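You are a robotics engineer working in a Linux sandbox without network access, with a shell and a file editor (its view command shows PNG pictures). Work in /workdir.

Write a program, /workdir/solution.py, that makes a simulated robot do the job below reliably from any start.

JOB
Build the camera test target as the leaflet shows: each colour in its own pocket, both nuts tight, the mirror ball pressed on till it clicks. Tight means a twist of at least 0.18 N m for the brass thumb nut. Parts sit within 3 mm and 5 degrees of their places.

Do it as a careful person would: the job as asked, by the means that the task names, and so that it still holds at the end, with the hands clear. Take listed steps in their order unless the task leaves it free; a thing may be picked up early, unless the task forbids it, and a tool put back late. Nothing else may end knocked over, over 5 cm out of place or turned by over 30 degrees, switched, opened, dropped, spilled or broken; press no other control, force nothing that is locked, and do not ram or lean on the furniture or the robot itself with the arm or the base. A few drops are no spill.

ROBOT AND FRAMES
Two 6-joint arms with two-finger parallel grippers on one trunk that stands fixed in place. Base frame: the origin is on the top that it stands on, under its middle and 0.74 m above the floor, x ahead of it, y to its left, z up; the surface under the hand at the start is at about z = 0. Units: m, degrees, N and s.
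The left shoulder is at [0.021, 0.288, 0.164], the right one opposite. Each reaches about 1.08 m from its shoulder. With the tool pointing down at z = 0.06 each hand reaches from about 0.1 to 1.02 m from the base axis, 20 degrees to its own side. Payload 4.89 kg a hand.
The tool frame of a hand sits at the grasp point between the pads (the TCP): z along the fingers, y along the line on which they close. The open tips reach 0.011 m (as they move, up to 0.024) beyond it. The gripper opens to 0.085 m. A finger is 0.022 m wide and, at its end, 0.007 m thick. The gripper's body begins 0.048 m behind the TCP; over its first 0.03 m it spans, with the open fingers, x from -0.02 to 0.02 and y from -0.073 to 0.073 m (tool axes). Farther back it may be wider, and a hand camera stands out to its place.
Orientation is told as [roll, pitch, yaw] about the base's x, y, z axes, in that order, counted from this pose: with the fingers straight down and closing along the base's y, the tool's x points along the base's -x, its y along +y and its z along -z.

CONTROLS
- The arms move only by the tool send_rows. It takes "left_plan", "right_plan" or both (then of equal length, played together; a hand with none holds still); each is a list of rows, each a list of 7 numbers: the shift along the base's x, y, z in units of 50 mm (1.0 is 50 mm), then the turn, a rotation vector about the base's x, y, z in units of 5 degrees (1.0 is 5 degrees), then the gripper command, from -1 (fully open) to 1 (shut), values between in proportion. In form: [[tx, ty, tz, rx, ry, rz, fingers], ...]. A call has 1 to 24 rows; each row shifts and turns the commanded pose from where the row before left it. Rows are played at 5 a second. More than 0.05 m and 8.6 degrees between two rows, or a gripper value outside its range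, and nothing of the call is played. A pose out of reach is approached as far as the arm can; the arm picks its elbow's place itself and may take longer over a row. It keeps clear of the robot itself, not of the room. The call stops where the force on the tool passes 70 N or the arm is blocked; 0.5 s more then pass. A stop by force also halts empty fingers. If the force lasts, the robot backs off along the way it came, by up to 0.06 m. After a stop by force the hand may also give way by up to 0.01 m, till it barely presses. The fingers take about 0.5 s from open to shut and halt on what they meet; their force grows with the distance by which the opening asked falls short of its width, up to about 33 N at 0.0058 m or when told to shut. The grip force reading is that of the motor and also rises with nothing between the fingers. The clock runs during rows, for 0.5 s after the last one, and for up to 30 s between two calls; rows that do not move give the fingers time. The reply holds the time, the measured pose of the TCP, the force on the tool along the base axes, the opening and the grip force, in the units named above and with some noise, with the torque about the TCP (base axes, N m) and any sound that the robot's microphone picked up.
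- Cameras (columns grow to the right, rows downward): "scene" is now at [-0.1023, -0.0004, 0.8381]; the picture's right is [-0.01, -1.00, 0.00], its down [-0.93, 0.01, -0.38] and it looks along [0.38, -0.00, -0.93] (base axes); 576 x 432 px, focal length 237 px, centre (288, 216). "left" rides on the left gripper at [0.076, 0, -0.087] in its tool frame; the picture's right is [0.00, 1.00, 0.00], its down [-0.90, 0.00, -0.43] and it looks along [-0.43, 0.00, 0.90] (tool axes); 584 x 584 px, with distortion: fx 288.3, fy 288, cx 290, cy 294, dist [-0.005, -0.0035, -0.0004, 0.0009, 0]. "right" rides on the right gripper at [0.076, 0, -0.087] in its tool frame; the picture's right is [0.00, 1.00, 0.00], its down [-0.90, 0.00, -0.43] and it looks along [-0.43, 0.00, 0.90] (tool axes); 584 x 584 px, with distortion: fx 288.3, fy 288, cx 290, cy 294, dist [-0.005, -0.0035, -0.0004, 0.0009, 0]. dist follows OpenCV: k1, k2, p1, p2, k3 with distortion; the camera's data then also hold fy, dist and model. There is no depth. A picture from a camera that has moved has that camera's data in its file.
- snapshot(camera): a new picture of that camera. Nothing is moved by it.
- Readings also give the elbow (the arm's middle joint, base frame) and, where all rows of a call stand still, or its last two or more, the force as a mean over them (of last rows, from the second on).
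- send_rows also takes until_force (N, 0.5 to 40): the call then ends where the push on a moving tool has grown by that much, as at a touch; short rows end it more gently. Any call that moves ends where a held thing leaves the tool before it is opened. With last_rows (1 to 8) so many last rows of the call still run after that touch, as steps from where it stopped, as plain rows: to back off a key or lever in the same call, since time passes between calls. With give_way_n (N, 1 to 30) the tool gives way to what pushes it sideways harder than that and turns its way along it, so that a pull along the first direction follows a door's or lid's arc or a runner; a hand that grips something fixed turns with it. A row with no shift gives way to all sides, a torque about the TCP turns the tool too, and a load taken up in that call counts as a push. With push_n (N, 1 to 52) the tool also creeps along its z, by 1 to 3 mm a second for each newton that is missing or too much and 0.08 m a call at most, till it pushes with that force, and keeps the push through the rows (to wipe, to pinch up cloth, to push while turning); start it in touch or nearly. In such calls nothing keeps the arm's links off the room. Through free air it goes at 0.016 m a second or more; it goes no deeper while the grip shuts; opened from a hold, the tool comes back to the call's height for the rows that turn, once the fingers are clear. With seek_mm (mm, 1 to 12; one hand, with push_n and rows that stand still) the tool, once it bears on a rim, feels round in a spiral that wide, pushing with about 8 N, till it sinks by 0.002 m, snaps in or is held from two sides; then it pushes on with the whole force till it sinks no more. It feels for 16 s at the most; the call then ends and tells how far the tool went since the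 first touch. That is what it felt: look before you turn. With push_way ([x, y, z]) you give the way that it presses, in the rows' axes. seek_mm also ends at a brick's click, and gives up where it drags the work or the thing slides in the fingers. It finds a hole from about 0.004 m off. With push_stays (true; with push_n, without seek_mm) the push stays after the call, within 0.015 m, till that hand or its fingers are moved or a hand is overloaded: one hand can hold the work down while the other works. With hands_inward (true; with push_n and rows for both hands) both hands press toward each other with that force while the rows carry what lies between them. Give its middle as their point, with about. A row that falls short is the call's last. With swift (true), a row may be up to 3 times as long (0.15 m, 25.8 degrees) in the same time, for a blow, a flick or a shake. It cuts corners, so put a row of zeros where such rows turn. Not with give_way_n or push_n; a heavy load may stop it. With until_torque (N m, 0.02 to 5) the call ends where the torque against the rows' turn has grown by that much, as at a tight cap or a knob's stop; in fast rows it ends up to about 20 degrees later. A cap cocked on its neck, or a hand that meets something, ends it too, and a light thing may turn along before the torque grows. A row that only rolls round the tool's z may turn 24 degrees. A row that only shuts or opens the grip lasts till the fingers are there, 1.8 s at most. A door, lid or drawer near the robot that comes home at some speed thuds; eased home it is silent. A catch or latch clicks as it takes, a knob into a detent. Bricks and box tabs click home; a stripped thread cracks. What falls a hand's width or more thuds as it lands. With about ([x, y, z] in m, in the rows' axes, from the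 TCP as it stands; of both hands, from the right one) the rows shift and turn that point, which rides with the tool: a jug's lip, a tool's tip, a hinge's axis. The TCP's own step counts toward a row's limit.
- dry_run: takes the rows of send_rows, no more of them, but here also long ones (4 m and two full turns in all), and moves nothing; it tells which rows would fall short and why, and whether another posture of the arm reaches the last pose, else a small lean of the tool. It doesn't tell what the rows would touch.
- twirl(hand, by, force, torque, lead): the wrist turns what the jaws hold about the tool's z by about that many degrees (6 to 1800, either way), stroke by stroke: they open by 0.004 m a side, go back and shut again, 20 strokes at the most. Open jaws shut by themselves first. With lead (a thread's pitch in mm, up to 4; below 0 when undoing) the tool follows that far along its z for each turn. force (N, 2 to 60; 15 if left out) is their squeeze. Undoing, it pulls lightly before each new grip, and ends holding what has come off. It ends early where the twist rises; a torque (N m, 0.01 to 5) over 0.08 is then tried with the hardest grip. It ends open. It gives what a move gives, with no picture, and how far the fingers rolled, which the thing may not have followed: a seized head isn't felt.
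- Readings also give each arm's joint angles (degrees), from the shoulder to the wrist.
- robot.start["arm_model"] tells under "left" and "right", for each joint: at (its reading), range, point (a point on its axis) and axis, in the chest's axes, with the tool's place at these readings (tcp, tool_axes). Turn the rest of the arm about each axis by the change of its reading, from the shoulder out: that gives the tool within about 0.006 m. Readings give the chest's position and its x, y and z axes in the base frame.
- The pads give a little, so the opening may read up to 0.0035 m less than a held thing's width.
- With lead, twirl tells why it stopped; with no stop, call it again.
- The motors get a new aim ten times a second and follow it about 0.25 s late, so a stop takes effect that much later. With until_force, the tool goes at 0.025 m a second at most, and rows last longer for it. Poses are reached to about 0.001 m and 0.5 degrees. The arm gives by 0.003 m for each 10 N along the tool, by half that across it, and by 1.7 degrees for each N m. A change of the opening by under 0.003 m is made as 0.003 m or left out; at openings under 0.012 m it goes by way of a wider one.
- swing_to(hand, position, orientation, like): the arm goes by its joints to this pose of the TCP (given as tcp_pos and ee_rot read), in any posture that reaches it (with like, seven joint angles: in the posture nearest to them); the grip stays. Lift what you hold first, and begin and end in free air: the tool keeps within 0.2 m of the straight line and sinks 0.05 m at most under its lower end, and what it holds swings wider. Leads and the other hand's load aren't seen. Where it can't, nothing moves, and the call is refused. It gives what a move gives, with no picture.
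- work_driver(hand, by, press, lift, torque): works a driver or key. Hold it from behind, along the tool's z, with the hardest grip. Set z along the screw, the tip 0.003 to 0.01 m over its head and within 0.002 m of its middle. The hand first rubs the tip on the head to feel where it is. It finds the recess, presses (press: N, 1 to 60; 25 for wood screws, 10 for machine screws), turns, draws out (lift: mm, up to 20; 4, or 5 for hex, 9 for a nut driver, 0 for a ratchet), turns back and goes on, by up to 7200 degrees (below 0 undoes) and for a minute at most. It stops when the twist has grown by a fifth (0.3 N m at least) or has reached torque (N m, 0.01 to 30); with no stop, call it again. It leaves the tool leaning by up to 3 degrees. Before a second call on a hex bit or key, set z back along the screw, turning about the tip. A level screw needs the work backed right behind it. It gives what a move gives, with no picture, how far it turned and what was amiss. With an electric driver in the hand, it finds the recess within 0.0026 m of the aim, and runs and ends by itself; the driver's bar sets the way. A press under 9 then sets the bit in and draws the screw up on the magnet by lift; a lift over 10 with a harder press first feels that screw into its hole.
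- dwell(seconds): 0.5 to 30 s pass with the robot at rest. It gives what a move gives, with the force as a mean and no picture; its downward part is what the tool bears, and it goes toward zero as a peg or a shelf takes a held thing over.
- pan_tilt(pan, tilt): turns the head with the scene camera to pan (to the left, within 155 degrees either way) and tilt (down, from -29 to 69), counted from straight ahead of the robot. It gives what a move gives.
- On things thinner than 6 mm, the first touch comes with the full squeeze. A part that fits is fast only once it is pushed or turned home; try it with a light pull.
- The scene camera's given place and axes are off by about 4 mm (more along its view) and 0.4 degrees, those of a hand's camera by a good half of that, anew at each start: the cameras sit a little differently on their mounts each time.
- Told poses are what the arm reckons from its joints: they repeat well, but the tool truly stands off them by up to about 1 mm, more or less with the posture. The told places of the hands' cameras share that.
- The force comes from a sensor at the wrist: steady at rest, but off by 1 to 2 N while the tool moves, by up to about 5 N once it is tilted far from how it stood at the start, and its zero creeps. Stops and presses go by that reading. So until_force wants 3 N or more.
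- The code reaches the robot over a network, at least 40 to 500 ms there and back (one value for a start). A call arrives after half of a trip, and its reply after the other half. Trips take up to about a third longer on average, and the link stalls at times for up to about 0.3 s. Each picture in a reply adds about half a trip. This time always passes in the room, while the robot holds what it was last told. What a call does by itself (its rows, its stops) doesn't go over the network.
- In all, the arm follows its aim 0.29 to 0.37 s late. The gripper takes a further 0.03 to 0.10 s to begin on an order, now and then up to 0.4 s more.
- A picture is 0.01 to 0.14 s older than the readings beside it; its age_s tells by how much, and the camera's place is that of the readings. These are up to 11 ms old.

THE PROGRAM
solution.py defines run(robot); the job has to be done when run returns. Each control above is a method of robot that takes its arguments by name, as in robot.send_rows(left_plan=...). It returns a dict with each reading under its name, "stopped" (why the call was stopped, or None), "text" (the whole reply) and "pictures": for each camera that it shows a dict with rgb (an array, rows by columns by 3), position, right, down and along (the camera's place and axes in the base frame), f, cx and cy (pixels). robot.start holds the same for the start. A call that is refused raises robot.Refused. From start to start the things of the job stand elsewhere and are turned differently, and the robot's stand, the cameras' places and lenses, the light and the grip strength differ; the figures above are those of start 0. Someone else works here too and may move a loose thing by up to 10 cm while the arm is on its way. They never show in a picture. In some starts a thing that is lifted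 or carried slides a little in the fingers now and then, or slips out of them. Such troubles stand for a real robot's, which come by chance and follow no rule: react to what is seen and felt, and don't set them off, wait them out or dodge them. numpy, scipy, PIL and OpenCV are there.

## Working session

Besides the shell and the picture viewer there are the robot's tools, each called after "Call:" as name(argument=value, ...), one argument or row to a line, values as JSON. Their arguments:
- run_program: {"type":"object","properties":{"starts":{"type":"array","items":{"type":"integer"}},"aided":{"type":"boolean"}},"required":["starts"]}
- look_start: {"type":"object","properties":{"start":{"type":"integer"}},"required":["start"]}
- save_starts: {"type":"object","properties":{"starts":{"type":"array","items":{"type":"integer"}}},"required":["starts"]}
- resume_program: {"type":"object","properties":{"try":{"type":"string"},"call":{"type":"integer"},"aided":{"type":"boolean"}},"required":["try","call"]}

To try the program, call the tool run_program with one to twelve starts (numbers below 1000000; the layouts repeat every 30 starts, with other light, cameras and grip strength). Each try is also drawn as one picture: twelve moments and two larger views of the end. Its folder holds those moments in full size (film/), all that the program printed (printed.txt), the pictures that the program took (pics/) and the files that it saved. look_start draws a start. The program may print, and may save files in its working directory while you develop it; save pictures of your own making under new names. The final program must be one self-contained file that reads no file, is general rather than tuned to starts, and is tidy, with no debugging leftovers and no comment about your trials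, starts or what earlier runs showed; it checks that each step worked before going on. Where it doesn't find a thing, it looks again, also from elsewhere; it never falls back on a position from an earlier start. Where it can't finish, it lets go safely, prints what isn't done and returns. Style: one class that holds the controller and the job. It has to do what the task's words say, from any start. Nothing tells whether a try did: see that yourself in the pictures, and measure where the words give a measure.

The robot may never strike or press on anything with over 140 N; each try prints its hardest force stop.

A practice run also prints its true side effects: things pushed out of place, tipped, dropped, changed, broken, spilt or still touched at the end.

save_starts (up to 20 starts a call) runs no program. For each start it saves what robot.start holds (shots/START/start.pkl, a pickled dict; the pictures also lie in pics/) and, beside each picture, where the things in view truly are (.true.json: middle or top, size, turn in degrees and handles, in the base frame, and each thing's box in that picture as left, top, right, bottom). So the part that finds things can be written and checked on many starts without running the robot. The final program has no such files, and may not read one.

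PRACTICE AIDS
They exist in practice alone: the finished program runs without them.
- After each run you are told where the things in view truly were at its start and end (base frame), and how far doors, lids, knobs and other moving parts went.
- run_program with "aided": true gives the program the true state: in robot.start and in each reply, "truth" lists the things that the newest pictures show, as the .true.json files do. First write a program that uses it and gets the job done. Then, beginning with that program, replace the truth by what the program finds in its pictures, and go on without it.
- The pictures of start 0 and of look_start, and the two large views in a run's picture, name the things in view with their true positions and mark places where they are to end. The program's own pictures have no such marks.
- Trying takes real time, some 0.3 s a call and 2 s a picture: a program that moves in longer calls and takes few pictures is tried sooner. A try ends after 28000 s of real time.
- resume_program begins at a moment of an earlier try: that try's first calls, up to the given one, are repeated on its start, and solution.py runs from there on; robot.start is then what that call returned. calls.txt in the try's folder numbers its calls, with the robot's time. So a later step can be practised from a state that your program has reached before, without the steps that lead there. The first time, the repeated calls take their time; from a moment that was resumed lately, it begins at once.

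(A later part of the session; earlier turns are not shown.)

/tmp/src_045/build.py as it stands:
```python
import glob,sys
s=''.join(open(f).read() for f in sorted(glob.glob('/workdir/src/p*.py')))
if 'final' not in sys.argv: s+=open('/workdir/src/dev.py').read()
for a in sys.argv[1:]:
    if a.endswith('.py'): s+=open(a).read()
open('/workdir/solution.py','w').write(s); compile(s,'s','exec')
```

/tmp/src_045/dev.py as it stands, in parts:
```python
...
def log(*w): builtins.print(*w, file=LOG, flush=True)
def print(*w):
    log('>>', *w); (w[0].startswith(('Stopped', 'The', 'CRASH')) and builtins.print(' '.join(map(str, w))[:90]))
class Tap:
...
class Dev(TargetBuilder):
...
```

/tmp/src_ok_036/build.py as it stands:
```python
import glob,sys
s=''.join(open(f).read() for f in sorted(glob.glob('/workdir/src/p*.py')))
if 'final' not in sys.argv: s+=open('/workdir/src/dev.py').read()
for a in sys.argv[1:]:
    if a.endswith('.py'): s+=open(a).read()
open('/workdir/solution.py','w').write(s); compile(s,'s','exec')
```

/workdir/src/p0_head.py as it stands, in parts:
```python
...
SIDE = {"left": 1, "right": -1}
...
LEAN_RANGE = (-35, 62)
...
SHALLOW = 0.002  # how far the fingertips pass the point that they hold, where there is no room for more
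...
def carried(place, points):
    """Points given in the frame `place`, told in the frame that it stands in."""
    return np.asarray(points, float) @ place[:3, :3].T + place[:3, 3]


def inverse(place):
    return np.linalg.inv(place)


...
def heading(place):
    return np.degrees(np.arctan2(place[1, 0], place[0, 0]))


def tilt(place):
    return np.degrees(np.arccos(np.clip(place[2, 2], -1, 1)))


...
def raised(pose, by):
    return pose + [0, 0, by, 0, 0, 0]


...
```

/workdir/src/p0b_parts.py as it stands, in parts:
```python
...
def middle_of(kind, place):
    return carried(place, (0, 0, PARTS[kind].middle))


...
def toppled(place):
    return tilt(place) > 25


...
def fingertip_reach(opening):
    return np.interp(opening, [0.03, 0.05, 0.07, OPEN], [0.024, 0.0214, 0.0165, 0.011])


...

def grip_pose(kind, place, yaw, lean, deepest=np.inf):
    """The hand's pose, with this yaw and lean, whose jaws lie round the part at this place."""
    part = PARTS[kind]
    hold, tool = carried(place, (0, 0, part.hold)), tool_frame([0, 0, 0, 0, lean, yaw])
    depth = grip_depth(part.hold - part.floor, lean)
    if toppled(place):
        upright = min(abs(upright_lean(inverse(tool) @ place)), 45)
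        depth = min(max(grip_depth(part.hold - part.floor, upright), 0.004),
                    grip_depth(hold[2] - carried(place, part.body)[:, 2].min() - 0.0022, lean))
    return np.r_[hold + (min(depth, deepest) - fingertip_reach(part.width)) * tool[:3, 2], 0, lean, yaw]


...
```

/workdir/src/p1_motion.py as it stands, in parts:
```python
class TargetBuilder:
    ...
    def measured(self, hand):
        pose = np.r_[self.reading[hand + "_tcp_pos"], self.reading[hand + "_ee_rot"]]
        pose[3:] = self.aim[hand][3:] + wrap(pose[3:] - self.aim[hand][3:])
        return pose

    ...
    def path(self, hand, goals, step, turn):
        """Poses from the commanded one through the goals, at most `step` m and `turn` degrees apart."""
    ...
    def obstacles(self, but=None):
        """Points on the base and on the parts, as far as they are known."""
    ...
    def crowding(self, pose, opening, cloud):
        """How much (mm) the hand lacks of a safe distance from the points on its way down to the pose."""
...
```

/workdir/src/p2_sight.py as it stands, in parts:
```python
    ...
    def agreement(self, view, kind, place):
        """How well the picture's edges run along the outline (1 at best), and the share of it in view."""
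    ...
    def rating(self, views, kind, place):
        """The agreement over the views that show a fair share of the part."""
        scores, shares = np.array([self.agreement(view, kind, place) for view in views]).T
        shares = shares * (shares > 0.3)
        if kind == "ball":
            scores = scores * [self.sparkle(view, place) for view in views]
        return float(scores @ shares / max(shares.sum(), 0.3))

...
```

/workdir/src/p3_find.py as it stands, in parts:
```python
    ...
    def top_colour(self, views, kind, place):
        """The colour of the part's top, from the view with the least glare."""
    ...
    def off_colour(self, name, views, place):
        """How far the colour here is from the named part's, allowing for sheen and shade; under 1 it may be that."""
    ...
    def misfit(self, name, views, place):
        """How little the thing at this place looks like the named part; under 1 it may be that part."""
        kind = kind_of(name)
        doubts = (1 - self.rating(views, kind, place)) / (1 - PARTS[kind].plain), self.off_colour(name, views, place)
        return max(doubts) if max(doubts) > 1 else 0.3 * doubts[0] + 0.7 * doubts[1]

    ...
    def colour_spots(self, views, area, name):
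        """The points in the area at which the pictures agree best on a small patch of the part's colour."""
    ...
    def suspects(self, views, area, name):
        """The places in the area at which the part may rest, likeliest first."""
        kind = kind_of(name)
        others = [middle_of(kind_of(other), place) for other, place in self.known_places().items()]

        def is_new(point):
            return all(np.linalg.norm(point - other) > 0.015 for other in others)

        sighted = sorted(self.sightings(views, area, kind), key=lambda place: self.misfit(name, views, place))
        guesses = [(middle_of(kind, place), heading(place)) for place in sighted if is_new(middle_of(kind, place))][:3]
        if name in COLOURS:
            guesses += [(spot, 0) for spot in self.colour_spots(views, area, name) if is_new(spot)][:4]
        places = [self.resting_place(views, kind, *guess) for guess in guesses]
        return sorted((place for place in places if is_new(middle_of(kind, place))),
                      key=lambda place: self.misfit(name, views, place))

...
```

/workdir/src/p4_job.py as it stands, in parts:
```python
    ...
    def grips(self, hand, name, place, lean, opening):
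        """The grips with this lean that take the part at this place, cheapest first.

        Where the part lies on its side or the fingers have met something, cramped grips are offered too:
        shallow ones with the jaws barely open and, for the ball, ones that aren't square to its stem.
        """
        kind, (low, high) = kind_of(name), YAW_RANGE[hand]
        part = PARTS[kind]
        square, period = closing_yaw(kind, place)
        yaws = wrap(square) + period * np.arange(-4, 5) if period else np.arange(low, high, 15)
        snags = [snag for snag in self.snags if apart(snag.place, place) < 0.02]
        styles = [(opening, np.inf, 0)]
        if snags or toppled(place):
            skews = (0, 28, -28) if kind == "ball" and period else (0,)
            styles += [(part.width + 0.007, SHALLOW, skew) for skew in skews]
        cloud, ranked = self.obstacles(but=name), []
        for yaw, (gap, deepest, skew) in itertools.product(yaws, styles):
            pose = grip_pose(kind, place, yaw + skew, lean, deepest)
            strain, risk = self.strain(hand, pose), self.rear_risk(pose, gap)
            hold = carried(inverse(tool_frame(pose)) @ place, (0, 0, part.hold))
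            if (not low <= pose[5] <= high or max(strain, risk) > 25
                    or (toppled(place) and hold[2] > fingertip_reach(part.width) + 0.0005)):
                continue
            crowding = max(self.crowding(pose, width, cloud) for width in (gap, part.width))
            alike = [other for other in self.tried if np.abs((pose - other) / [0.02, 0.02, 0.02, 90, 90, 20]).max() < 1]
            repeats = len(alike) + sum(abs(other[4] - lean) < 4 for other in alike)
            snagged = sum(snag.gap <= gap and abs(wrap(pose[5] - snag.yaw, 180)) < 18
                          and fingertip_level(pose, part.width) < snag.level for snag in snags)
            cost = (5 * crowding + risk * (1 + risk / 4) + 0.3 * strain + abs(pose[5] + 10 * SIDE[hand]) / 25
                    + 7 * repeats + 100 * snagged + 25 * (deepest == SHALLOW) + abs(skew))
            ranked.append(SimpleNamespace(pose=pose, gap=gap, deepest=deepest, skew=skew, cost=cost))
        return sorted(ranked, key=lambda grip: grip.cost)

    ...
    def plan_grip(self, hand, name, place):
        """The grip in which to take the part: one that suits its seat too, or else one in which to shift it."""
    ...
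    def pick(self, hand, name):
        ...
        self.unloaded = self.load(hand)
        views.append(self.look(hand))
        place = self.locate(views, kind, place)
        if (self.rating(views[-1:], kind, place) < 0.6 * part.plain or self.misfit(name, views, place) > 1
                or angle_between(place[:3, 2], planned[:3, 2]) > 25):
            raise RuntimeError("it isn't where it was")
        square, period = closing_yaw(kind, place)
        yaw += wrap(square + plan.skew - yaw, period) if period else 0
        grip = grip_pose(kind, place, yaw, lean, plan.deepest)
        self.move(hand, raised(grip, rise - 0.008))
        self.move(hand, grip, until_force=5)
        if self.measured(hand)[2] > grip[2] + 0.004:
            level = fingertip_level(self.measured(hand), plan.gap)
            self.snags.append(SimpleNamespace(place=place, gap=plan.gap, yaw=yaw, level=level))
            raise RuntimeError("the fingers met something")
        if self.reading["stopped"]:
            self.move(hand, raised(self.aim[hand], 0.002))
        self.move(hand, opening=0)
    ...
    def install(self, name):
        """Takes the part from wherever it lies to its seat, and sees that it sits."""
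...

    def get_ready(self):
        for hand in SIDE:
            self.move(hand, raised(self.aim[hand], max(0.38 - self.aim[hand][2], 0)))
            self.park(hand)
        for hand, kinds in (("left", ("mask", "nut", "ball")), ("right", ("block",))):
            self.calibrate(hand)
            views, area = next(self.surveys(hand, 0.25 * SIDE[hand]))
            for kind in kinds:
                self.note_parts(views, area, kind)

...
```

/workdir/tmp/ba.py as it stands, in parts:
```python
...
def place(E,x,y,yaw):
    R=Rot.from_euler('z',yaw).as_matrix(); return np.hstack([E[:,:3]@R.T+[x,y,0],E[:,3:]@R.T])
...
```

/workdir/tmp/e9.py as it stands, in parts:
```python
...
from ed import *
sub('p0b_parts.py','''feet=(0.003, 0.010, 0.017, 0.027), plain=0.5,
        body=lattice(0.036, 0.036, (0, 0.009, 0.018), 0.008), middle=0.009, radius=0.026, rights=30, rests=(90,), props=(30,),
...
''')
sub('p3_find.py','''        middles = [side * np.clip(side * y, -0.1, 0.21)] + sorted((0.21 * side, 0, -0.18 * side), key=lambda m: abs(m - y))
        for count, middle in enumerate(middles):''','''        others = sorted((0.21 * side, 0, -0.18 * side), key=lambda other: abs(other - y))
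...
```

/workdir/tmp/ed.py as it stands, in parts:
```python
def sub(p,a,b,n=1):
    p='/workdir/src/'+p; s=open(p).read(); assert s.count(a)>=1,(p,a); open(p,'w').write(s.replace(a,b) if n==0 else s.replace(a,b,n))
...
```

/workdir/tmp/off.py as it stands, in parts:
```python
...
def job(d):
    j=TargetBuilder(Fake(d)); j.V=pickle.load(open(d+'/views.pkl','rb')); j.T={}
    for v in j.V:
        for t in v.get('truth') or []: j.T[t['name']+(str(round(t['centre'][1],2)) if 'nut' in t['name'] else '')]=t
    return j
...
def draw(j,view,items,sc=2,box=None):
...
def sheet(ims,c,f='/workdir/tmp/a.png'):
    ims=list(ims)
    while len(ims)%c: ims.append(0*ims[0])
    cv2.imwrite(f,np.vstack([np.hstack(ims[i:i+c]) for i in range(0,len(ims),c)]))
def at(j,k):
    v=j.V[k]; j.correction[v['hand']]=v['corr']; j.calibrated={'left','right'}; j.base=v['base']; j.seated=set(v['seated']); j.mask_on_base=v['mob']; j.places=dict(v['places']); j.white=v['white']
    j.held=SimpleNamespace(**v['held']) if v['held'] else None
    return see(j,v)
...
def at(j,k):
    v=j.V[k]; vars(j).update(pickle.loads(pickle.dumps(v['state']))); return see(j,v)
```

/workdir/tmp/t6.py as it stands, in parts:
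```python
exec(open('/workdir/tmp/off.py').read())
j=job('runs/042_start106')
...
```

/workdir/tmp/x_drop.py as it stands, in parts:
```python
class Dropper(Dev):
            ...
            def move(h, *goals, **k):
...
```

View /workdir/tmp/a.png

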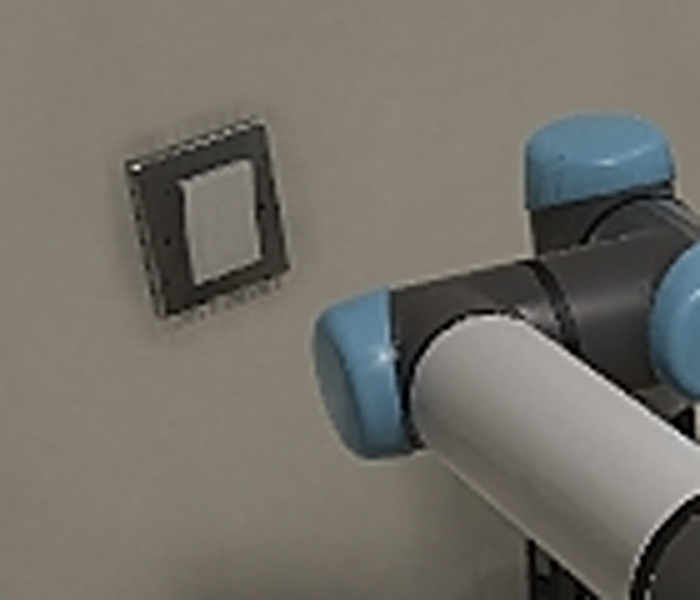

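```bash
cd /workdir; python3 - <<'EOF'
import sys; sys.path.insert(0,'tmp')
from ed import *
sub('src/p4_job.py','''    def get_ready(self):
        for hand in SIDE:
            self.move(hand, raised(self.aim[hand], max(0.38 - self.aim[hand][2], 0)))
''','''    def get_ready(self):
        """Parks the hands, each wrist tipped away from the wall before it rises; then finds the base and the parts."""
        for hand in SIDE:
            self.move(hand, self.aim[hand] - [0, 0, 0, 0, 8, 0])
            self.move(hand, raised(self.aim[hand], max(0.38 - self.aim[hand][2], 0)))
''',1)
EOF
cat > tmp/x_park.py <<'EOF'

def run(robot):
    j = Dev(Tap(robot))
    j.calibrate = lambda h: (_ for _ in ()).throw(RuntimeError('parked'))
    try: j.get_ready()
    except RuntimeError as e: log(e, j.measured('left'), j.measured('right'))
EOF
python3 src/build.py tmp/x_park.py; cat tmp/ev3.sh; cat tmp/off.py | head -60
```

```text
# ev3.sh DIR PATTERN [n]: events from the first line that matches
grep -a "^>>\|DROP\|spot\|picked\|STOP\|sits.*False\|Error" $1/log.txt | sed -n "/$2/,\$p" | sed 's/  */ /g; s/stopped in row [0-9]* ([a-z]* hand): //; s/; the comm.*//; s/the hand stopped on its way//; s/ [0-9]*s v/ v/; s/picked True/pick/; s/\(\.[0-9]\)[0-9]\([] ]\)/\1\2/g' | grep -v "(dropped)" | cut -c1-${W:-125} | head -${3:-20}
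import pickle,glob,sys,time,re,os
import numpy as np
exec(''.join(open(f).read() for f in sorted(glob.glob('/workdir/src/p*.py'))))
np.set_printoptions(precision=2,suppress=True,linewidth=160)
class Fake:
    def __init__(s,d):
        s.d=d; s.start=pickle.load(open('/workdir/shots/%d/start.pkl'%(int(d.split('start')[-1])%30),'rb'))
    def snapshot(s,camera):
        p=dict(s.v['pic']); p['rgb']=cv2.imread(f"{s.d}/{s.v['name']}.png")[:,:,::-1].copy(); return {'pictures':{camera:p}}
def job(d):
    j=TargetBuilder(Fake(d)); j.V=pickle.load(open(d+'/views.pkl','rb')); j.T={}
    for v in j.V:
        for t in v.get('truth') or []: j.T[t['name']+(str(round(t['centre'][1],2)) if 'nut' in t['name'] else '')]=t
    return j
def see(j,v):
    j.robot.v=v; j.reading={v['hand']+'_finger_gap':v['gap']}; return j.look(v['hand'])
def tplace(t): return frame(t['centre'][:2]+[t['foot_top_z'][0]],(0,0,np.radians(t['yaw'])))
def diff(p,t,per=360): return np.r_[(p[:3,3]-tplace(t)[:3,3])*1e3,wrap(heading(p)-t['yaw'],per),tilt(p)]
def draw(j,view,items,sc=2,box=None):
    im=(np.clip(view.image/255,0,1)**.7*255).astype(np.uint8); im[view.free==0]=im[view.free==0]*[1,1,.5]+[0,0,80]
    im=cv2.resize(im,None,fx=sc,fy=sc,interpolation=cv2.INTER_CUBIC); P=[]
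    for kind,place in items:
        px=j.visible_edges(view,j.camera(view),kind,place)[1]; P.append(px)
        for p in px: cv2.circle(im,(int(round((p[0]+.5)*sc-.5)),int(round((p[1]+.5)*sc-.5))),1,(255,0,255),-1)
    if box:
        c=(np.vstack(P).mean(0)*sc).astype(int) if len(np.vstack(P)) else np.array([292*sc]*2); c=np.clip(c,box,584*sc-box); im=im[c[1]-box:c[1]+box,c[0]-box:c[0]+box]
    return im[::-1,::-1,::-1].copy()
def sheet(ims,c,f='/workdir/tmp/a.png'):
    ims=list(ims)
    while len(ims)%c: ims.append(0*ims[0])
    cv2.imwrite(f,np.vstack([np.hstack(ims[i:i+c]) for i in range(0,len(ims),c)]))
def at(j,k):
    v=j.V[k]; j.correction[v['hand']]=v['corr']; j.calibrated={'left','right'}; j.base=v['base']; j.seated=set(v['seated']); j.mask_on_base=v['mob']; j.places=dict(v['places']); j.white=v['white']
    j.held=SimpleNamespace(**v['held']) if v['held'] else None
    return see(j,v)
def rel(a, b):
    d = inverse(a) @ b; return np.r_[d[:3, 3] * 1e3, np.degrees(cv2.Rodrigues(d[:3, :3])[0].ravel())]
def at(j,k):
    v=j.V[k]; vars(j).update(pickle.loads(pickle.dumps(v['state']))); return see(j,v)Traceback (most recent call last):
  File "<stdin>", line 3, in <module>
  File "/workdir/tmp/ed.py", line 2, in sub
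    p='/workdir/src/'+p; s=open(p).read(); assert s.count(a)>=1,(p,a); open(p,'w').write(s.replace(a,b) if n==0 else s.replace(a,b,n))
                           ~~~~^^^
FileNotFoundError: [Errno 2] No such file or directory: '/workdir/src/src/p4_job.py'
```

Call:
run_program(
  starts=[120,27,20],
  aided=true,
)

```text
start 120: the program ran to its end; ended at 8 s after 6 calls; force stops 1, the hardest at 70 N; side effects: none; picture: runs/050_start120/film.png
truly, at the start (base frame, m): target base middle [0.23, 0.019, 0.02], turned -93.0 degrees; red block middle [0.225, -0.289, 0.013], turned 92.0 degrees; green block middle [0.311, -0.347, 0.013], turned -91.0 degrees; blue block middle [0.233, -0.194, 0.013], turned -91.0 degrees; white block middle [0.318, -0.258, 0.013], turned 151.0 degrees; grey block middle [0.231, -0.346, 0.013], turned -91.0 degrees; yellow block middle [0.313, -0.195, 0.013], turned -91.0 degrees; window mask middle [0.298, 0.315, 0.025], turned -90.0 degrees; brass thumb nut middle [0.196, 0.39, 0.012], turned -90.0 degrees; brass thumb nut middle [0.196, 0.32, 0.012], turned -90.0 degrees; mirror ball middle [0.192, 0.245, 0.035], turned -90.0 degrees; yellow t-shirt middle [0.518, -0.371, 0.036], its own corners (two of the hem, then the upper outer ends) [[0.439, -0.375, 0.005], [0.511, -0.367, 0.005], [0.567, -0.469, 0.005], [0.463, -0.294, 0.005]], the middle of its top edge [0.602, -0.394, 0.009], 20% lying open; blue washing tub middle [0.515, -0.38, 0.043], turned -90.0 degrees; target leaflet middle [0.518, 0.042, 0.133], turned -95.0 degrees; folded blue t-shirt middle [0.535, 0.485, 0.031], turned -89.0 degrees; folded red t-shirt middle [0.545, 0.489, 0.01], turned -91.0 degrees
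truly, at the end (base frame, m): target base middle [0.23, 0.019, 0.02], turned -93.0 degrees; red block middle [0.225, -0.289, 0.013], turned 92.0 degrees; green block middle [0.311, -0.347, 0.013], turned -91.0 degrees; blue block middle [0.233, -0.194, 0.013], turned -91.0 degrees; white block middle [0.318, -0.258, 0.013], turned 151.0 degrees; grey block middle [0.231, -0.346, 0.013], turned -91.0 degrees; yellow block middle [0.313, -0.195, 0.013], turned -91.0 degrees; window mask middle [0.298, 0.315, 0.025], turned -90.0 degrees; brass thumb nut middle [0.196, 0.39, 0.012], turned -90.0 degrees; brass thumb nut middle [0.196, 0.32, 0.012], turned -90.0 degrees; mirror ball middle [0.192, 0.245, 0.035], turned -90.0 degrees; target leaflet middle [0.518, 0.042, 0.133], turned -95.0 degrees; folded blue t-shirt middle [0.535, 0.485, 0.031], turned -89.0 degrees; folded red t-shirt middle [0.545, 0.489, 0.01], turned -91.0 degrees; yellow t-shirt middle [0.518, -0.371, 0.036], its own corners (two of the hem, then the upper outer ends) [[0.439, -0.375, 0.005], [0.511, -0.367, 0.005], [0.567, -0.469, 0.005], [0.463, -0.294, 0.005]], the middle of its top edge [0.602, -0.394, 0.009], 20% lying open; blue washing tub middle [0.515, -0.38, 0.043], turned -90.0 degrees

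start 27: the program ran to its end; ended at 9 s after 6 calls; force stops 0; side effects: none; picture: runs/050_start27/film.png
truly, at the start (base frame, m): target base middle [0.274, -0.019, 0.02], turned -103.0 degrees; red block middle [0.262, -0.334, 0.013], turned 91.0 degrees; green block middle [0.335, -0.394, 0.013], turned -87.0 degrees; blue block middle [0.248, -0.246, 0.013], turned -87.0 degrees; white block middle [0.331, -0.318, 0.013], turned -87.0 degrees; grey block middle [0.255, -0.398, 0.013], turned -87.0 degrees; yellow block middle [0.327, -0.242, 0.013], turned -87.0 degrees; window mask middle [0.333, 0.29, 0.025], turned 88.0 degrees; brass thumb nut middle [0.21, 0.274, 0.012], turned -91.0 degrees; mirror ball middle [0.204, 0.199, 0.035], turned -91.0 degrees; target leaflet middle [0.553, 0.03, 0.133], turned -97.0 degrees; yellow t-shirt middle [0.568, -0.42, 0.036], its own corners (two of the hem, then the upper outer ends) [[0.489, -0.425, 0.005], [0.561, -0.417, 0.005], [0.617, -0.519, 0.005], [0.513, -0.344, 0.005]], the middle of its top edge [0.652, -0.443, 0.009], 20% lying open; blue washing tub middle [0.565, -0.43, 0.043], turned -90.0 degrees; folded blue t-shirt middle [0.585, 0.436, 0.031], turned -89.0 degrees; folded red t-shirt middle [0.595, 0.44, 0.01], turned -91.0 degrees
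truly, at the end (base frame, m): target base middle [0.274, -0.019, 0.02], turned -103.0 degrees; red block middle [0.262, -0.334, 0.013], turned 91.0 degrees; green block middle [0.335, -0.394, 0.013], turned -87.0 degrees; blue block middle [0.248, -0.246, 0.013], turned -87.0 degrees; white block middle [0.331, -0.318, 0.013], turned -87.0 degrees; grey block middle [0.255, -0.398, 0.013], turned -87.0 degrees; yellow block middle [0.327, -0.242, 0.013], turned -87.0 degrees; window mask middle [0.333, 0.29, 0.025], turned 88.0 degrees; mirror ball middle [0.204, 0.199, 0.035], turned -91.0 degrees; yellow t-shirt middle [0.568, -0.42, 0.036], its own corners (two of the hem, then the upper outer ends) [[0.489, -0.425, 0.005], [0.561, -0.417, 0.005], [0.617, -0.519, 0.005], [0.513, -0.344, 0.005]], the middle of its top edge [0.652, -0.443, 0.009], 20% lying open; blue washing tub middle [0.565, -0.43, 0.043], turned -90.0 degrees; folded blue t-shirt middle [0.585, 0.436, 0.031], turned -89.0 degrees; block tray middle [0.291, -0.32, 0.006], turned -87.0 degrees

start 20: the program ran to its end; ended at 10 s after 6 calls; force stops 0; side effects: none; picture: runs/050_start20/film.png
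truly, at the start (base frame, m): target base middle [0.236, 0.038, 0.02], turned -87.0 degrees; red block middle [0.203, -0.263, 0.013], turned -77.0 degrees; green block middle [0.298, -0.319, 0.013], turned -77.0 degrees; blue block middle [0.186, -0.189, 0.013], turned -77.0 degrees; white block middle [0.258, -0.241, 0.013], turned 84.0 degrees; grey block middle [0.22, -0.337, 0.013], turned -77.0 degrees; yellow block middle [0.265, -0.171, 0.013], turned -77.0 degrees; window mask middle [0.29, 0.316, 0.025], turned -89.0 degrees; brass thumb nut middle [0.188, 0.32, 0.012], turned -89.0 degrees; mirror ball middle [0.185, 0.245, 0.035], turned -89.0 degrees; target leaflet middle [0.512, 0.068, 0.133], turned -95.0 degrees; yellow t-shirt middle [0.518, -0.371, 0.036], its own corners (two of the hem, then the upper outer ends) [[0.439, -0.375, 0.005], [0.511, -0.367, 0.005], [0.567, -0.469, 0.005], [0.463, -0.294, 0.005]], the middle of its top edge [0.602, -0.394, 0.009], 20% lying open; folded blue t-shirt middle [0.535, 0.485, 0.031], turned -89.0 degrees; blue washing tub middle [0.515, -0.38, 0.043], turned -90.0 degrees; folded red t-shirt middle [0.545, 0.489, 0.01], turned -91.0 degrees; mask tray middle [0.252, 0.316, 0.008], turned -89.0 degrees
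truly, at the end (base frame, m): target base middle [0.236, 0.038, 0.02], turned -87.0 degrees; red block middle [0.203, -0.263, 0.013], turned -77.0 degrees; green block middle [0.298, -0.319, 0.013], turned -77.0 degrees; blue block middle [0.186, -0.189, 0.013], turned -77.0 degrees; white block middle [0.258, -0.241, 0.013], turned 84.0 degrees; grey block middle [0.22, -0.337, 0.013], turned -77.0 degrees; yellow block middle [0.265, -0.171, 0.013], turned -77.0 degrees; window mask middle [0.29, 0.316, 0.025], turned -89.0 degrees; folded blue t-shirt middle [0.535, 0.485, 0.031], turned -89.0 degrees; folded red t-shirt middle [0.545, 0.489, 0.01], turned -91.0 degrees; yellow t-shirt middle [0.518, -0.371, 0.036], its own corners (two of the hem, then the upper outer ends) [[0.439, -0.375, 0.005], [0.511, -0.367, 0.005], [0.567, -0.469, 0.005], [0.463, -0.294, 0.005]], the middle of its top edge [0.602, -0.394, 0.009], 20% lying open; blue washing tub middle [0.515, -0.38, 0.043], turned -90.0 degrees; mask tray middle [0.252, 0.316, 0.008], turned -89.0 degrees
```

```bash
cd /workdir; python3 - <<'EOF'
import sys; sys.path.insert(0,'tmp')
from ed import *
sub('p4_job.py','''    def get_ready(self):
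        for hand in SIDE:
            self.move(hand, raised(self.aim[hand], max(0.38 - self.aim[hand][2], 0)))
''','''    def get_ready(self):
        """Parks the hands, each wrist tipped away from the wall before it rises; then finds the base and the parts."""
        for hand in SIDE:
            self.move(hand, self.aim[hand] - [0, 0, 0, 0, 8, 0])
            self.move(hand, raised(self.aim[hand], max(0.38 - self.aim[hand][2], 0)))
''',1)
EOF
python3 src/build.py tmp/x_park.py; grep -n "tipped away" solution.py; W=150 sh tmp/ev3.sh runs/046_start117 "blue" 24
```

```text
1494:        """Parks the hands, each wrist tipped away from the wall before it rises; then finds the base and the parts."""
 [69 v17] pick blue block right [ 247.5 -246.3 4.2 3.0 0.1] pose [9.9 3.1] 0.0359
 [75 v18] DROP blue block [268.1 -75.1 119.0] T(252 -162 f0 y-102 t90)
 [95 v24] spot [ 251.8 -162.1 19.3] - T(252 -162 f0 y-102 t90)
 [104 v27] spot [210.3 -62.6 16.6] - T(252 -162 f0 y-102 t90)
 [125 v34] spot [ 252.5 -162.2 37.2] - T(252 -162 f0 y-102 t90)
 [134 v37] spot [ 249.9 -171.5 28.6] - T(252 -162 f0 y-102 t90)
 [150 v42] spot [ 249.8 -148.6 38.6] - T(252 -162 f0 y-102 t90)
>> blue block: it isn't to be seen within reach
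 [170 v48] spot [ 251.8 -162.3 18.5] - T(252 -162 f0 y-102 t90)
 [180 v51] spot [490.3 -32.5 34.5 ] - T(252 -162 f0 y-102 t90)
 [197 v56] spot [ 523.6 -154.8 29.8] - T(252 -162 f0 y-102 t90)
 [213 v61] spot [ 252.3 -162.0 36.8] - T(252 -162 f0 y-102 t90)
 [228 v66] spot [ 248.9 -147.7 38.9] - T(252 -162 f0 y-102 t90)
>> blue block: it isn't to be seen within reach
 [248 v72] spot [ 251.7 -161.9 19.0] - T(252 -162 f0 y-102 t90)
 [257 v75] spot [210.4 -62.5 17.0] - T(252 -162 f0 y-102 t90)
 [273 v80] spot [ 524.3 -154.8 29.9] - T(252 -162 f0 y-102 t90)
 [282 v83] spot [501.5 68.1 14.1] - T(252 -162 f0 y-102 t90)
>> blue block: no place to look from is in reach
 [296 v87] spot [ 521.7 -150.0 14.2] - T(252 -162 f0 y-102 t90)
 [312 v92] spot [ 248.8 -147.4 38.8] - T(252 -162 f0 y-102 t90)
>> blue block: it isn't to be seen within reach
 [332 v98] spot [ 251.6 -162.0 19.4 ] - T(252 -162 f0 y-102 t90)
 [341 v101] spot [209.6 -62.4 16.3] - T(252 -162 f0 y-102 t90)
```

Call:
run_program(
  starts=[120],
  aided=true,
)

```text
start 120: the program ran to its end; ended at 11 s after 8 calls; force stops 0; side effects: none; picture: runs/051_start120/film.png
truly, at the start (base frame, m): target base middle [0.23, 0.019, 0.02], turned -93.0 degrees; red block middle [0.225, -0.289, 0.013], turned 92.0 degrees; green block middle [0.311, -0.347, 0.013], turned -91.0 degrees; blue block middle [0.233, -0.194, 0.013], turned -91.0 degrees; white block middle [0.318, -0.258, 0.013], turned 151.0 degrees; grey block middle [0.231, -0.346, 0.013], turned -91.0 degrees; yellow block middle [0.313, -0.195, 0.013], turned -91.0 degrees; window mask middle [0.298, 0.315, 0.025], turned -90.0 degrees; brass thumb nut middle [0.196, 0.39, 0.012], turned -90.0 degrees; brass thumb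 nut middle [0.196, 0.32, 0.012], turned -90.0 degrees; mirror ball middle [0.192, 0.245, 0.035], turned -90.0 degrees; yellow t-shirt middle [0.518, -0.371, 0.036], its own corners (two of the hem, then the upper outer ends) [[0.439, -0.375, 0.005], [0.511, -0.367, 0.005], [0.567, -0.469, 0.005], [0.463, -0.294, 0.005]], the middle of its top edge [0.602, -0.394, 0.009], 20% lying open; blue washing tub middle [0.515, -0.38, 0.043], turned -90.0 degrees; target leaflet middle [0.518, 0.042, 0.133], turned -95.0 degrees; folded blue t-shirt middle [0.535, 0.485, 0.031], turned -89.0 degrees; folded red t-shirt middle [0.545, 0.489, 0.01], turned -91.0 degrees
truly, at the end (base frame, m): target base middle [0.23, 0.019, 0.02], turned -93.0 degrees; red block middle [0.225, -0.289, 0.013], turned 92.0 degrees; green block middle [0.311, -0.347, 0.013], turned -91.0 degrees; blue block middle [0.233, -0.194, 0.013], turned -91.0 degrees; white block middle [0.318, -0.258, 0.013], turned 151.0 degrees; grey block middle [0.231, -0.346, 0.013], turned -91.0 degrees; yellow block middle [0.313, -0.195, 0.013], turned -91.0 degrees; window mask middle [0.298, 0.315, 0.025], turned -90.0 degrees; brass thumb nut middle [0.196, 0.39, 0.012], turned -90.0 degrees; brass thumb nut middle [0.196, 0.32, 0.012], turned -90.0 degrees; mirror ball middle [0.192, 0.245, 0.035], turned -90.0 degrees; folded blue t-shirt middle [0.535, 0.485, 0.031], turned -89.0 degrees; folded red t-shirt middle [0.545, 0.489, 0.01], turned -91.0 degrees; yellow t-shirt middle [0.518, -0.371, 0.036], its own corners (two of the hem, then the upper outer ends) [[0.439, -0.375, 0.005], [0.511, -0.367, 0.005], [0.567, -0.469, 0.005], [0.463, -0.294, 0.005]], the middle of its top edge [0.602, -0.394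, 0.009], 20% lying open; blue washing tub middle [0.515, -0.38, 0.043], turned -90.0 degrees; mask tray middle [0.26, 0.315, 0.008], turned -90.0 degrees
```

```bash
cd /workdir; cat > tmp/t5.py <<'EOF'
exec(open('/workdir/tmp/off.py').read())
j=job('runs/046_start117'); vs=[at(j,k) for k in (22,23,24)]
spot=np.array([.2518,-.1621,.0193]); n='blue block'
S=j.suspects(vs,np.repeat(spot[:2],2)+[-.03,.03,-.03,.03],n)
for p in S: print(middle_of('block',p)*1e3,tilt(p),j.rating(vs,'block',p),j.off_colour(n,vs,p),j.misfit(n,vs,p),j.top_colour(vs,'block',p),[j.agreement(v,'block',p) for v in vs])
sheet([draw(j,v,[('block',S[0])],4,200) for v in vs],3)
EOF
python3 tmp/t5.py
```

```text
[ 250.62 -171.03   26.88] 0.034648334962884324 0.36228825186694574 0.5640317550848258 1.2754234962661086 [0.29 0.35 0.45] [(0.2940746915675463, np.float64(1.0)), (0.4629482881242666, np.float64(1.0)), (0.3298417759090243, np.float64(1.0))]
[ 252.78 -162.51   35.79] 86.6975138869522 0.312116849248718 0.041737818883802236 1.3757663015025638 [0.27 0.38 0.92] [(0.4005198966135345, np.float64(1.0)), (0.37978199898736, np.float64(1.0)), (0.15604865214525954, np.float64(1.0))]
[ 217.91 -153.65   21.79] 89.06423746895831 0.22103015749086885 1.0756222686176737 1.5579396850182623 [0.87 0.8  0.72] [(0.14194554330444942, np.float64(1.0)), (0.2638456712053417, np.float64(1.0)), (0.2572992579628154, np.float64(1.0))]
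[ 256.   -134.93   29.03] 0.06081388552419739 0.14425092177765375 0.6469108773562572 1.7114981564446925 [0.3  0.29 0.4 ] [(0.1807659722567376, np.float64(1.0)), (0.2076457627410456, np.float64(1.0)), (0.04434103033517803, np.float64(1.0))]
```

View /workdir/tmp/a.png

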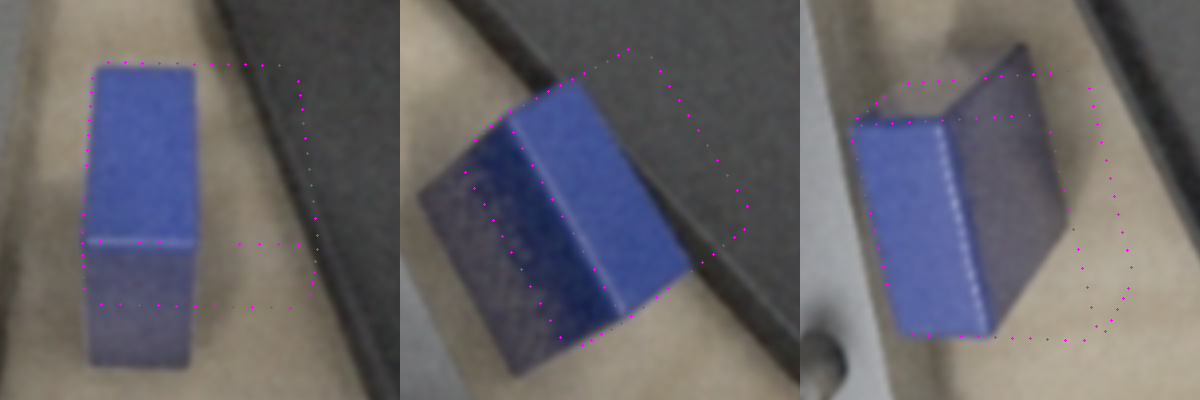

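```bash
cd /workdir; python3 - <<'EOF'
import sys; sys.path.insert(0,'tmp')
from ed import *
sub('p3_find.py','''            guesses += [(spot, 0) for spot in self.colour_spots(views, area, name) if is_new(spot)][:4]
''','''            spots = [spot for spot in self.colour_spots(views, area, name) if is_new(spot)][:4]
            guesses += [(spot, 0) for spot in spots]
            guesses += [(spot - [0, 0, 0.015], 0) for spot in spots[:2] if kind == "block" and spot[2] > 0.025]
''',1)
EOF
python3 tmp/t5.py;  W=150 sh tmp/ev3.sh runs/046_start121 "DROP.*nut" 40
```

```text
[ 252.6  -162.3    17.98] 89.75811427361067 0.8081759805660481 0.24667155578334857 0.2877645007087151 [0.15 0.18 0.42] [(0.7412793749304365, np.float64(1.0)), (0.9141370311495649, np.float64(1.0)), (0.7691115356181427, np.float64(1.0))]
[ 250.62 -171.03   26.88] 0.034648334962884324 0.36228825186694574 0.5640317550848258 1.2754234962661086 [0.29 0.35 0.45] [(0.2940746915675463, np.float64(1.0)), (0.4629482881242666, np.float64(1.0)), (0.3298417759090243, np.float64(1.0))]
[ 252.78 -162.51   35.79] 86.6975138869522 0.312116849248718 0.041737818883802236 1.3757663015025638 [0.27 0.38 0.92] [(0.4005198966135345, np.float64(1.0)), (0.37978199898736, np.float64(1.0)), (0.15604865214525954, np.float64(1.0))]
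[ 217.91 -153.65   21.79] 89.06423746895831 0.22103015749086885 1.0756222686176737 1.5579396850182623 [0.87 0.8  0.72] [(0.14194554330444942, np.float64(1.0)), (0.2638456712053417, np.float64(1.0)), (0.2572992579628154, np.float64(1.0))]
[ 256.   -134.93   29.03] 0.06081388552419739 0.14425092177765375 0.6469108773562572 1.7114981564446925 [0.3  0.29 0.4 ] [(0.1807659722567376, np.float64(1.0)), (0.2076457627410456, np.float64(1.0)), (0.04434103033517803, np.float64(1.0))]
 [558 v119] DROP first nut [245.9 263.4 148.3] T(237 264 f4 y-78 t0)
 [578 v125] spot [236.7 262.8 16.9 ] [237.3 263.7 3.9 0.0 0.2] az -179 T(237 264 f4 y-78 t0)
 [592 v127] pick first nut left [237.8 264.0 3.7 0.0 0.6] pose [25. 0.2] 0.0251
 [598 v128] DROP first nut [250.7 80.3 138.5] T(242 108 f-5 y-17 t90)
 [618 v134] spot [231.1 314.9 55.3] - T(228 333 f4 y-83 t0)
 [627 v137] spot [244.2 106.4 24.3 ] [ 244.5 115.8 11.9 -113.4 87.0] az -107 T(242 108 f-5 y-17 t90)
>> first nut: the fingers met something
 [661 v146] spot [244.7 107.7 17.3] [ 244.6 116.1 12.1 -101.7 88.9] az -107 T(242 108 f-5 y-17 t90)
>> first nut: it isn't where it was
 [692 v155] spot [243.3 109.6 13.2] [ 244.6 116.3 12.9 -101.1 88.9] az -106 T(242 108 f-5 y-17 t90)
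>> first nut: it isn't where it was
 [723 v164] spot [243.1 110.0 15.2] [ 244.4 116.4 12.3 -112.5 88.7] az -106 T(242 108 f-5 y-17 t90)
>> first nut: the fingers met something
 [756 v173] spot [243.2 110.0 15.1] [ 244.4 116.3 12.7 -101.4 88.8] az -106 T(242 108 f-5 y-17 t90)
>> first nut: the fingers met something
 [788 v182] spot [243.8 107.7 15.3] [ 244.4 116.3 12.3 -101.5 89.3] az -106 T(242 108 f-5 y-17 t90)
>> first nut: the fingers met something
 [822 v191] spot [245.5 107.3 15.3] [ 244.4 115.9 11.8 -113.1 86.9] az -107 T(242 108 f-5 y-17 t90)
>> first nut: the fingers met something
 [856 v200] spot [245.7 107.1 15.1] [ 244.7 115.8 11.8 -113.6 87.8 ] az -108 T(242 108 f-5 y-17 t90)
>> first nut: the fingers met something
 [889 v209] spot [242.2 107.2 11.5] [ 244.5 116.3 12.0 -113.0 89.4] az -106 T(242 108 f-5 y-17 t90)
>> first nut: it isn't where it was
 [920 v218] spot [244.0 107.5 15.5] [ 244.6 116.3 12.4 -112.6 88.7] az -106 T(242 108 f-5 y-17 t90)
>> first nut: the fingers met something
 [953 v227] spot [243.2 110.1 14.9] [ 244.6 116.1 12.0 -112.4 88.8] az -106 T(242 108 f-5 y-17 t90)
>> first nut: the fingers met something
 [987 v236] spot [241.0 107.4 12.4] [ 244.6 115.8 11.9 -113.0 87.1] az -107 T(242 108 f-5 y-17 t90)
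>> first nut: the fingers met something
 [1021 v245] spot [241.2 106.8 12.7] [ 244.5 115.9 11.9 -113.7 88.1] az -108 T(242 108 f-5 y-17 t90)
>> first nut: the fingers met something
>> Stopped: the first nut isn't in its place. Not done: both nuts tight, the mirror ball pressed on.
```

```bash
cd /workdir; cat > tmp/t5.py <<'EOF'
exec(open('/workdir/tmp/off.py').read())
j=job('runs/046_start121'); ks=(135,136,137,138,139,140); vs=[at(j,k) for k in ks]
n='first nut'; p=j.V[138]['places'][n]
print(middle_of('nut',p)*1e3, carried(inverse(j.base),middle_of('nut',p))*1e3, heading(j.base))
for k in (144,153,162,171,180,189): 
    for s in j.V[k]['state']['snags'][-1:]: print(k,s.gap,s.yaw,s.level, j.V[k]['state']['tried'][-1]*[1e3,1e3,1e3,1,1,1])
sheet([draw(j,v,[('nut',p)],4,200) for v in vs],3)
EOF
python3 tmp/t5.py
```

```text
[241.56 106.32  12.51] [-127.48  -27.42   12.51] -97.69931593937373
144 0.04 -106.60727998048266 0.030060626136779702 [ 236.48   90.08   24.55    0.     53.18 -107.36]
153 0.04 -106.60727998048266 0.030060626136779702 [238.55  96.36  32.14   0.   -26.18  73.01]
162 0.04 -106.60727998048266 0.030060626136779702 [238.97  96.46  32.88   0.   -26.18  74.12]
171 0.032 72.67115781007408 0.031562855004947946 [239.6   99.54  33.6    0.   -17.36  73.84]
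180 0.032 -106.61854581826736 0.028515076548276303 [ 236.45   88.9    26.16    0.     53.18 -106.19]
189 0.032 73.52895725521425 0.03131631688828248 [239.45  99.54  33.45   0.   -17.36  73.66]
```

View /workdir/tmp/a.png

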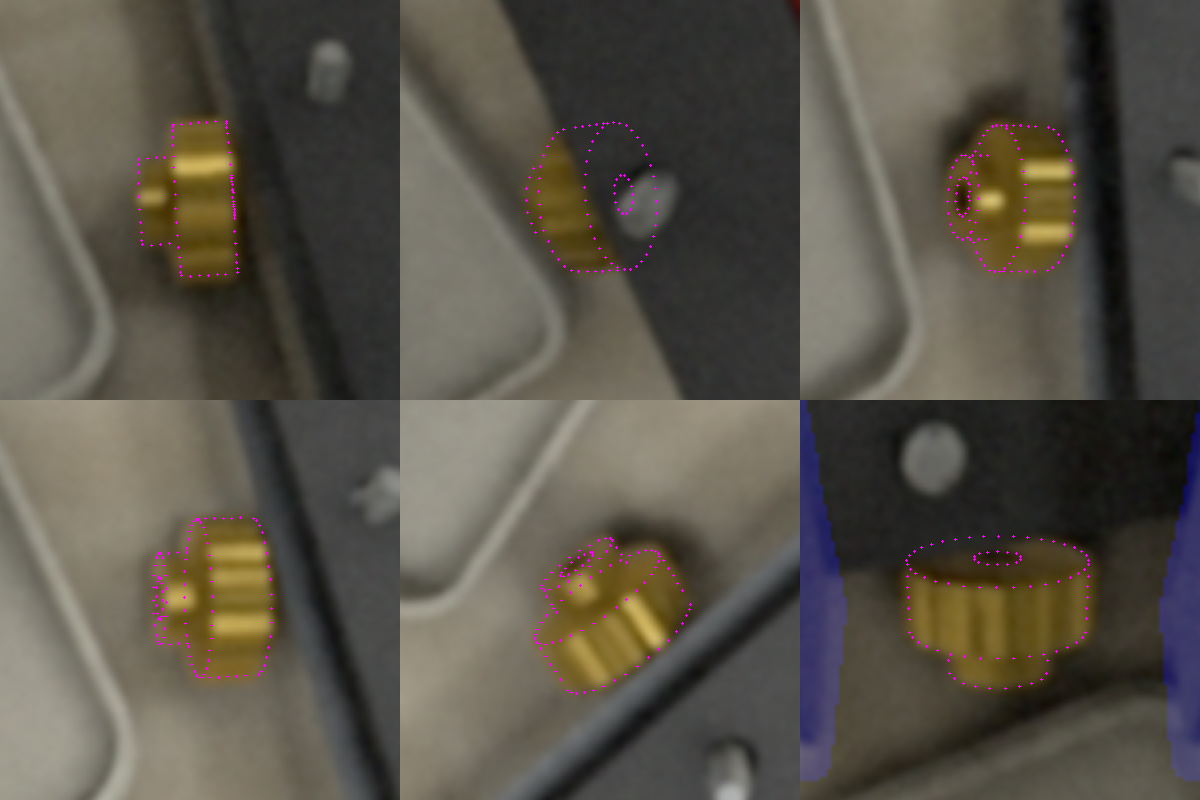

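```bash
cd /workdir; python3 - <<'EOF'
import sys; sys.path.insert(0,'tmp')
from ed import *
sub('p4_job.py','''        shallow ones with the jaws barely open and, for the ball, ones that aren't square to its stem.
''','''        shallow ones with the jaws barely open, ones off the pads' middle and ones askew to the ball's stem.
''',1)
sub('p4_job.py','''        styles = [(opening, np.inf, 0)]
        if snags or toppled(place):
            skews = (0, 28, -28) if kind == "ball" and period else (0,)
            styles += [(part.width + 0.007, SHALLOW, skew) for skew in skews]
        cloud, ranked = self.obstacles(but=name), []
        for yaw, (gap, deepest, skew) in itertools.product(yaws, styles):
            pose = grip_pose(kind, place, yaw + skew, lean, deepest)
''','''        styles, cramped = [(opening, np.inf, 0, 0)], bool(snags) or toppled(place)
        if cramped:
            askew = [(0, 28), (0, -28)] if kind == "ball" and period else []
            styles += [(part.width + 0.007, SHALLOW, *way) for way in [(0, 0), (0.006, 0), (-0.006, 0), *askew]]
        cloud, ranked = self.obstacles(but=name), []
        for yaw, (gap, deepest, aside, skew) in itertools.product(yaws, styles):
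            pose = grip_pose(kind, place, yaw + skew, lean, deepest, aside)
''',1)
sub('p4_job.py','''            cost = (5 * crowding + risk * (1 + risk / 4) + 0.3 * strain + abs(pose[5] + 10 * SIDE[hand]) / 25
                    + 7 * repeats + 100 * snagged + 25 * (deepest == SHALLOW) + abs(skew))
            ranked.append(SimpleNamespace(pose=pose, gap=gap, deepest=deepest, skew=skew, cost=cost))
''','''            cost = (5 * crowding + 40 * cramped * max(crowding - 3.5, 0) + risk * (1 + risk / 4) + 0.3 * strain
                    + abs(pose[5] + 10 * SIDE[hand]) / 25 + 7 * repeats + 100 * snagged
                    + 25 * (deepest == SHALLOW) + 2000 * abs(aside) + abs(skew))
            ranked.append(SimpleNamespace(pose=pose, gap=gap, deepest=deepest, aside=aside, skew=skew, cost=cost))
''',1)
sub('p4_job.py','''        grip = grip_pose(kind, place, yaw, lean, plan.deepest)
''','''        grip = grip_pose(kind, place, yaw, lean, plan.deepest, plan.aside)
''',1)
sub('p0b_parts.py','''def grip_pose(kind, place, yaw, lean, deepest=np.inf):
    """The hand's pose, with this yaw and lean, whose jaws lie round the part at this place."""
''','''def grip_pose(kind, place, yaw, lean, deepest=np.inf, aside=0):
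    """The hand's pose, with this yaw and lean, whose jaws lie round the part at this place or a little aside."""
''',1)
sub('p0b_parts.py','''    return np.r_[hold + (min(depth, deepest) - fingertip_reach(part.width)) * tool[:3, 2], 0, lean, yaw]
''','''    point = hold + aside * np.array([np.cos(np.radians(yaw)), np.sin(np.radians(yaw)), 0])
    return np.r_[point + (min(depth, deepest) - fingertip_reach(part.width)) * tool[:3, 2], 0, lean, yaw]
''',1)
EOF
cat tmp/resume.py; cat tmp/c2.py; cat > tmp/t5.py <<'EOF'
exec(open('/workdir/tmp/off.py').read())
j=job('runs/046_start121'); at(j,138)
n='first nut'; p=j.places[n]; j.tried=[]
j.first_in_reach=lambda h,g: g[0].pose
t=time.time(); g=j.plan_grip('left',n,p); print(g,time.time()-t, j.crowding(g.pose,g.gap,j.obstacles(but=n)))
for lean in np.linspace(*LEAN_RANGE,12):
    G=j.grips('left',n,p,lean,.04)[:2]; print(round(lean),[(round(g.pose[5]),g.gap,g.aside,round(g.cost),round(j.crowding(g.pose,g.gap,j.obstacles(but=n)),1)) for g in G])
EOF
python3 tmp/t5.py
```

```text
# resume.py DIR VIEW 'code using j' : builds solution.py that restores the state of that view; prints the call to resume at
import sys,pickle,subprocess,base64,zlib,textwrap
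d,k,code=sys.argv[1],int(sys.argv[2]),sys.argv[3]
if code.endswith('.py'): code=open(code).read()
v=pickle.load(open(d+'/views.pkl','rb'))[k]
blob=base64.b64encode(zlib.compress(pickle.dumps(v['state']))).decode()
open('/workdir/tmp/x_resume.py','w').write(f'''
def run(robot):
    import base64, zlib
    j = Dev.__new__(Dev); j.robot = Tap(robot); j.robot.n = {v['call']}
    j.clicked = False; j.tried = []; j.snags = []; j.chance = np.random.default_rng(0)
    vars(j).update(pickle.loads(zlib.decompress(base64.b64decode("{blob}"))))
    j.reading = j.robot.dwell(seconds=0.5)
    try:
{textwrap.indent(code,' '*8)}
    except Exception: log(traceback.format_exc()); print('CRASH')
    pickle.dump(Dev.V, open('views.pkl', 'wb'))
''')
subprocess.run(['python3','/workdir/src/build.py','/workdir/tmp/x_resume.py']); print('call',v['call'])
j.snags = []
j.places.pop('ball', None); j.install('ball')
namespace(pose=array([ 0.25,  0.12,  0.03,  0.  , 17.91, 72.64]), gap=0.032, deepest=0.002, aside=0.006, skew=0, cost=np.float64(114.31931956282182)) 0.380939245223999 4.7558623556308985
-35 [(-107, 0.032, 0, 127, np.float64(5.3)), (-107, 0.04, 0, 167, np.float64(6.7))]
-26 [(-107, 0.032, 0, 153, np.float64(5.9)), (-107, 0.04, 0, 218, np.float64(7.9))]
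-17 [(-107, 0.032, -0.006, 120, np.float64(4.9)), (-107, 0.032, 0, 188, np.float64(6.6))]
-9 [(-107, 0.032, -0.006, 126, np.float64(5.0)), (73, 0.032, 0, 212, np.float64(7.2))]
0 [(73, 0.032, 0.006, 129, np.float64(5.1)), (-107, 0.032, -0.006, 130, np.float64(5.1))]
9 [(73, 0.032, 0.006, 125, np.float64(5.0)), (73, 0.032, 0, 212, np.float64(7.2))]
18 [(73, 0.032, 0.006, 114, np.float64(4.8)), (73, 0.032, 0, 185, np.float64(6.6))]
27 [(73, 0.032, 0, 150, np.float64(5.8)), (73, 0.04, 0, 214, np.float64(7.8))]
36 [(73, 0.032, 0, 127, np.float64(5.3)), (73, 0.04, 0, 163, np.float64(6.7))]
44 [(73, 0.032, 0, 271, np.float64(8.5)), (73, 0.04, 0, 283, np.float64(9.3))]
53 [(-107, 0.04, 0, 462, np.float64(13.2)), (-107, 0.032, -0.006, 469, np.float64(12.6))]
62 [(73, 0.032, 0, 822, np.float64(20.7)), (73, 0.04, 0, 822, np.float64(20.3))]
```

```bash
cd /workdir; sed -i 's/\[(0, 0), (0.006, 0), (-0.006, 0), \*askew\]/[(0, 0), (0.008, 0), (-0.008, 0), *askew]/; s/2000 \* abs(aside)/1500 * abs(aside)/' src/p4_job.py; python3 tmp/t5.py | head -1; cat > tmp/c3.py <<'EOF'
j.snags = []; j.tried = []
j.places.pop('first nut', None); j.install('first nut')
EOF
python3 tmp/resume.py runs/046_start121 137 tmp/c3.py
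```

```text
namespace(pose=array([ 0.24,  0.11,  0.03,  0.  ,  0.27, 72.64]), gap=0.032, deepest=0.002, aside=0.008, skew=0, cost=np.float64(55.74491766313487)) 0.39206385612487793 3.087880820740698
call 627
```

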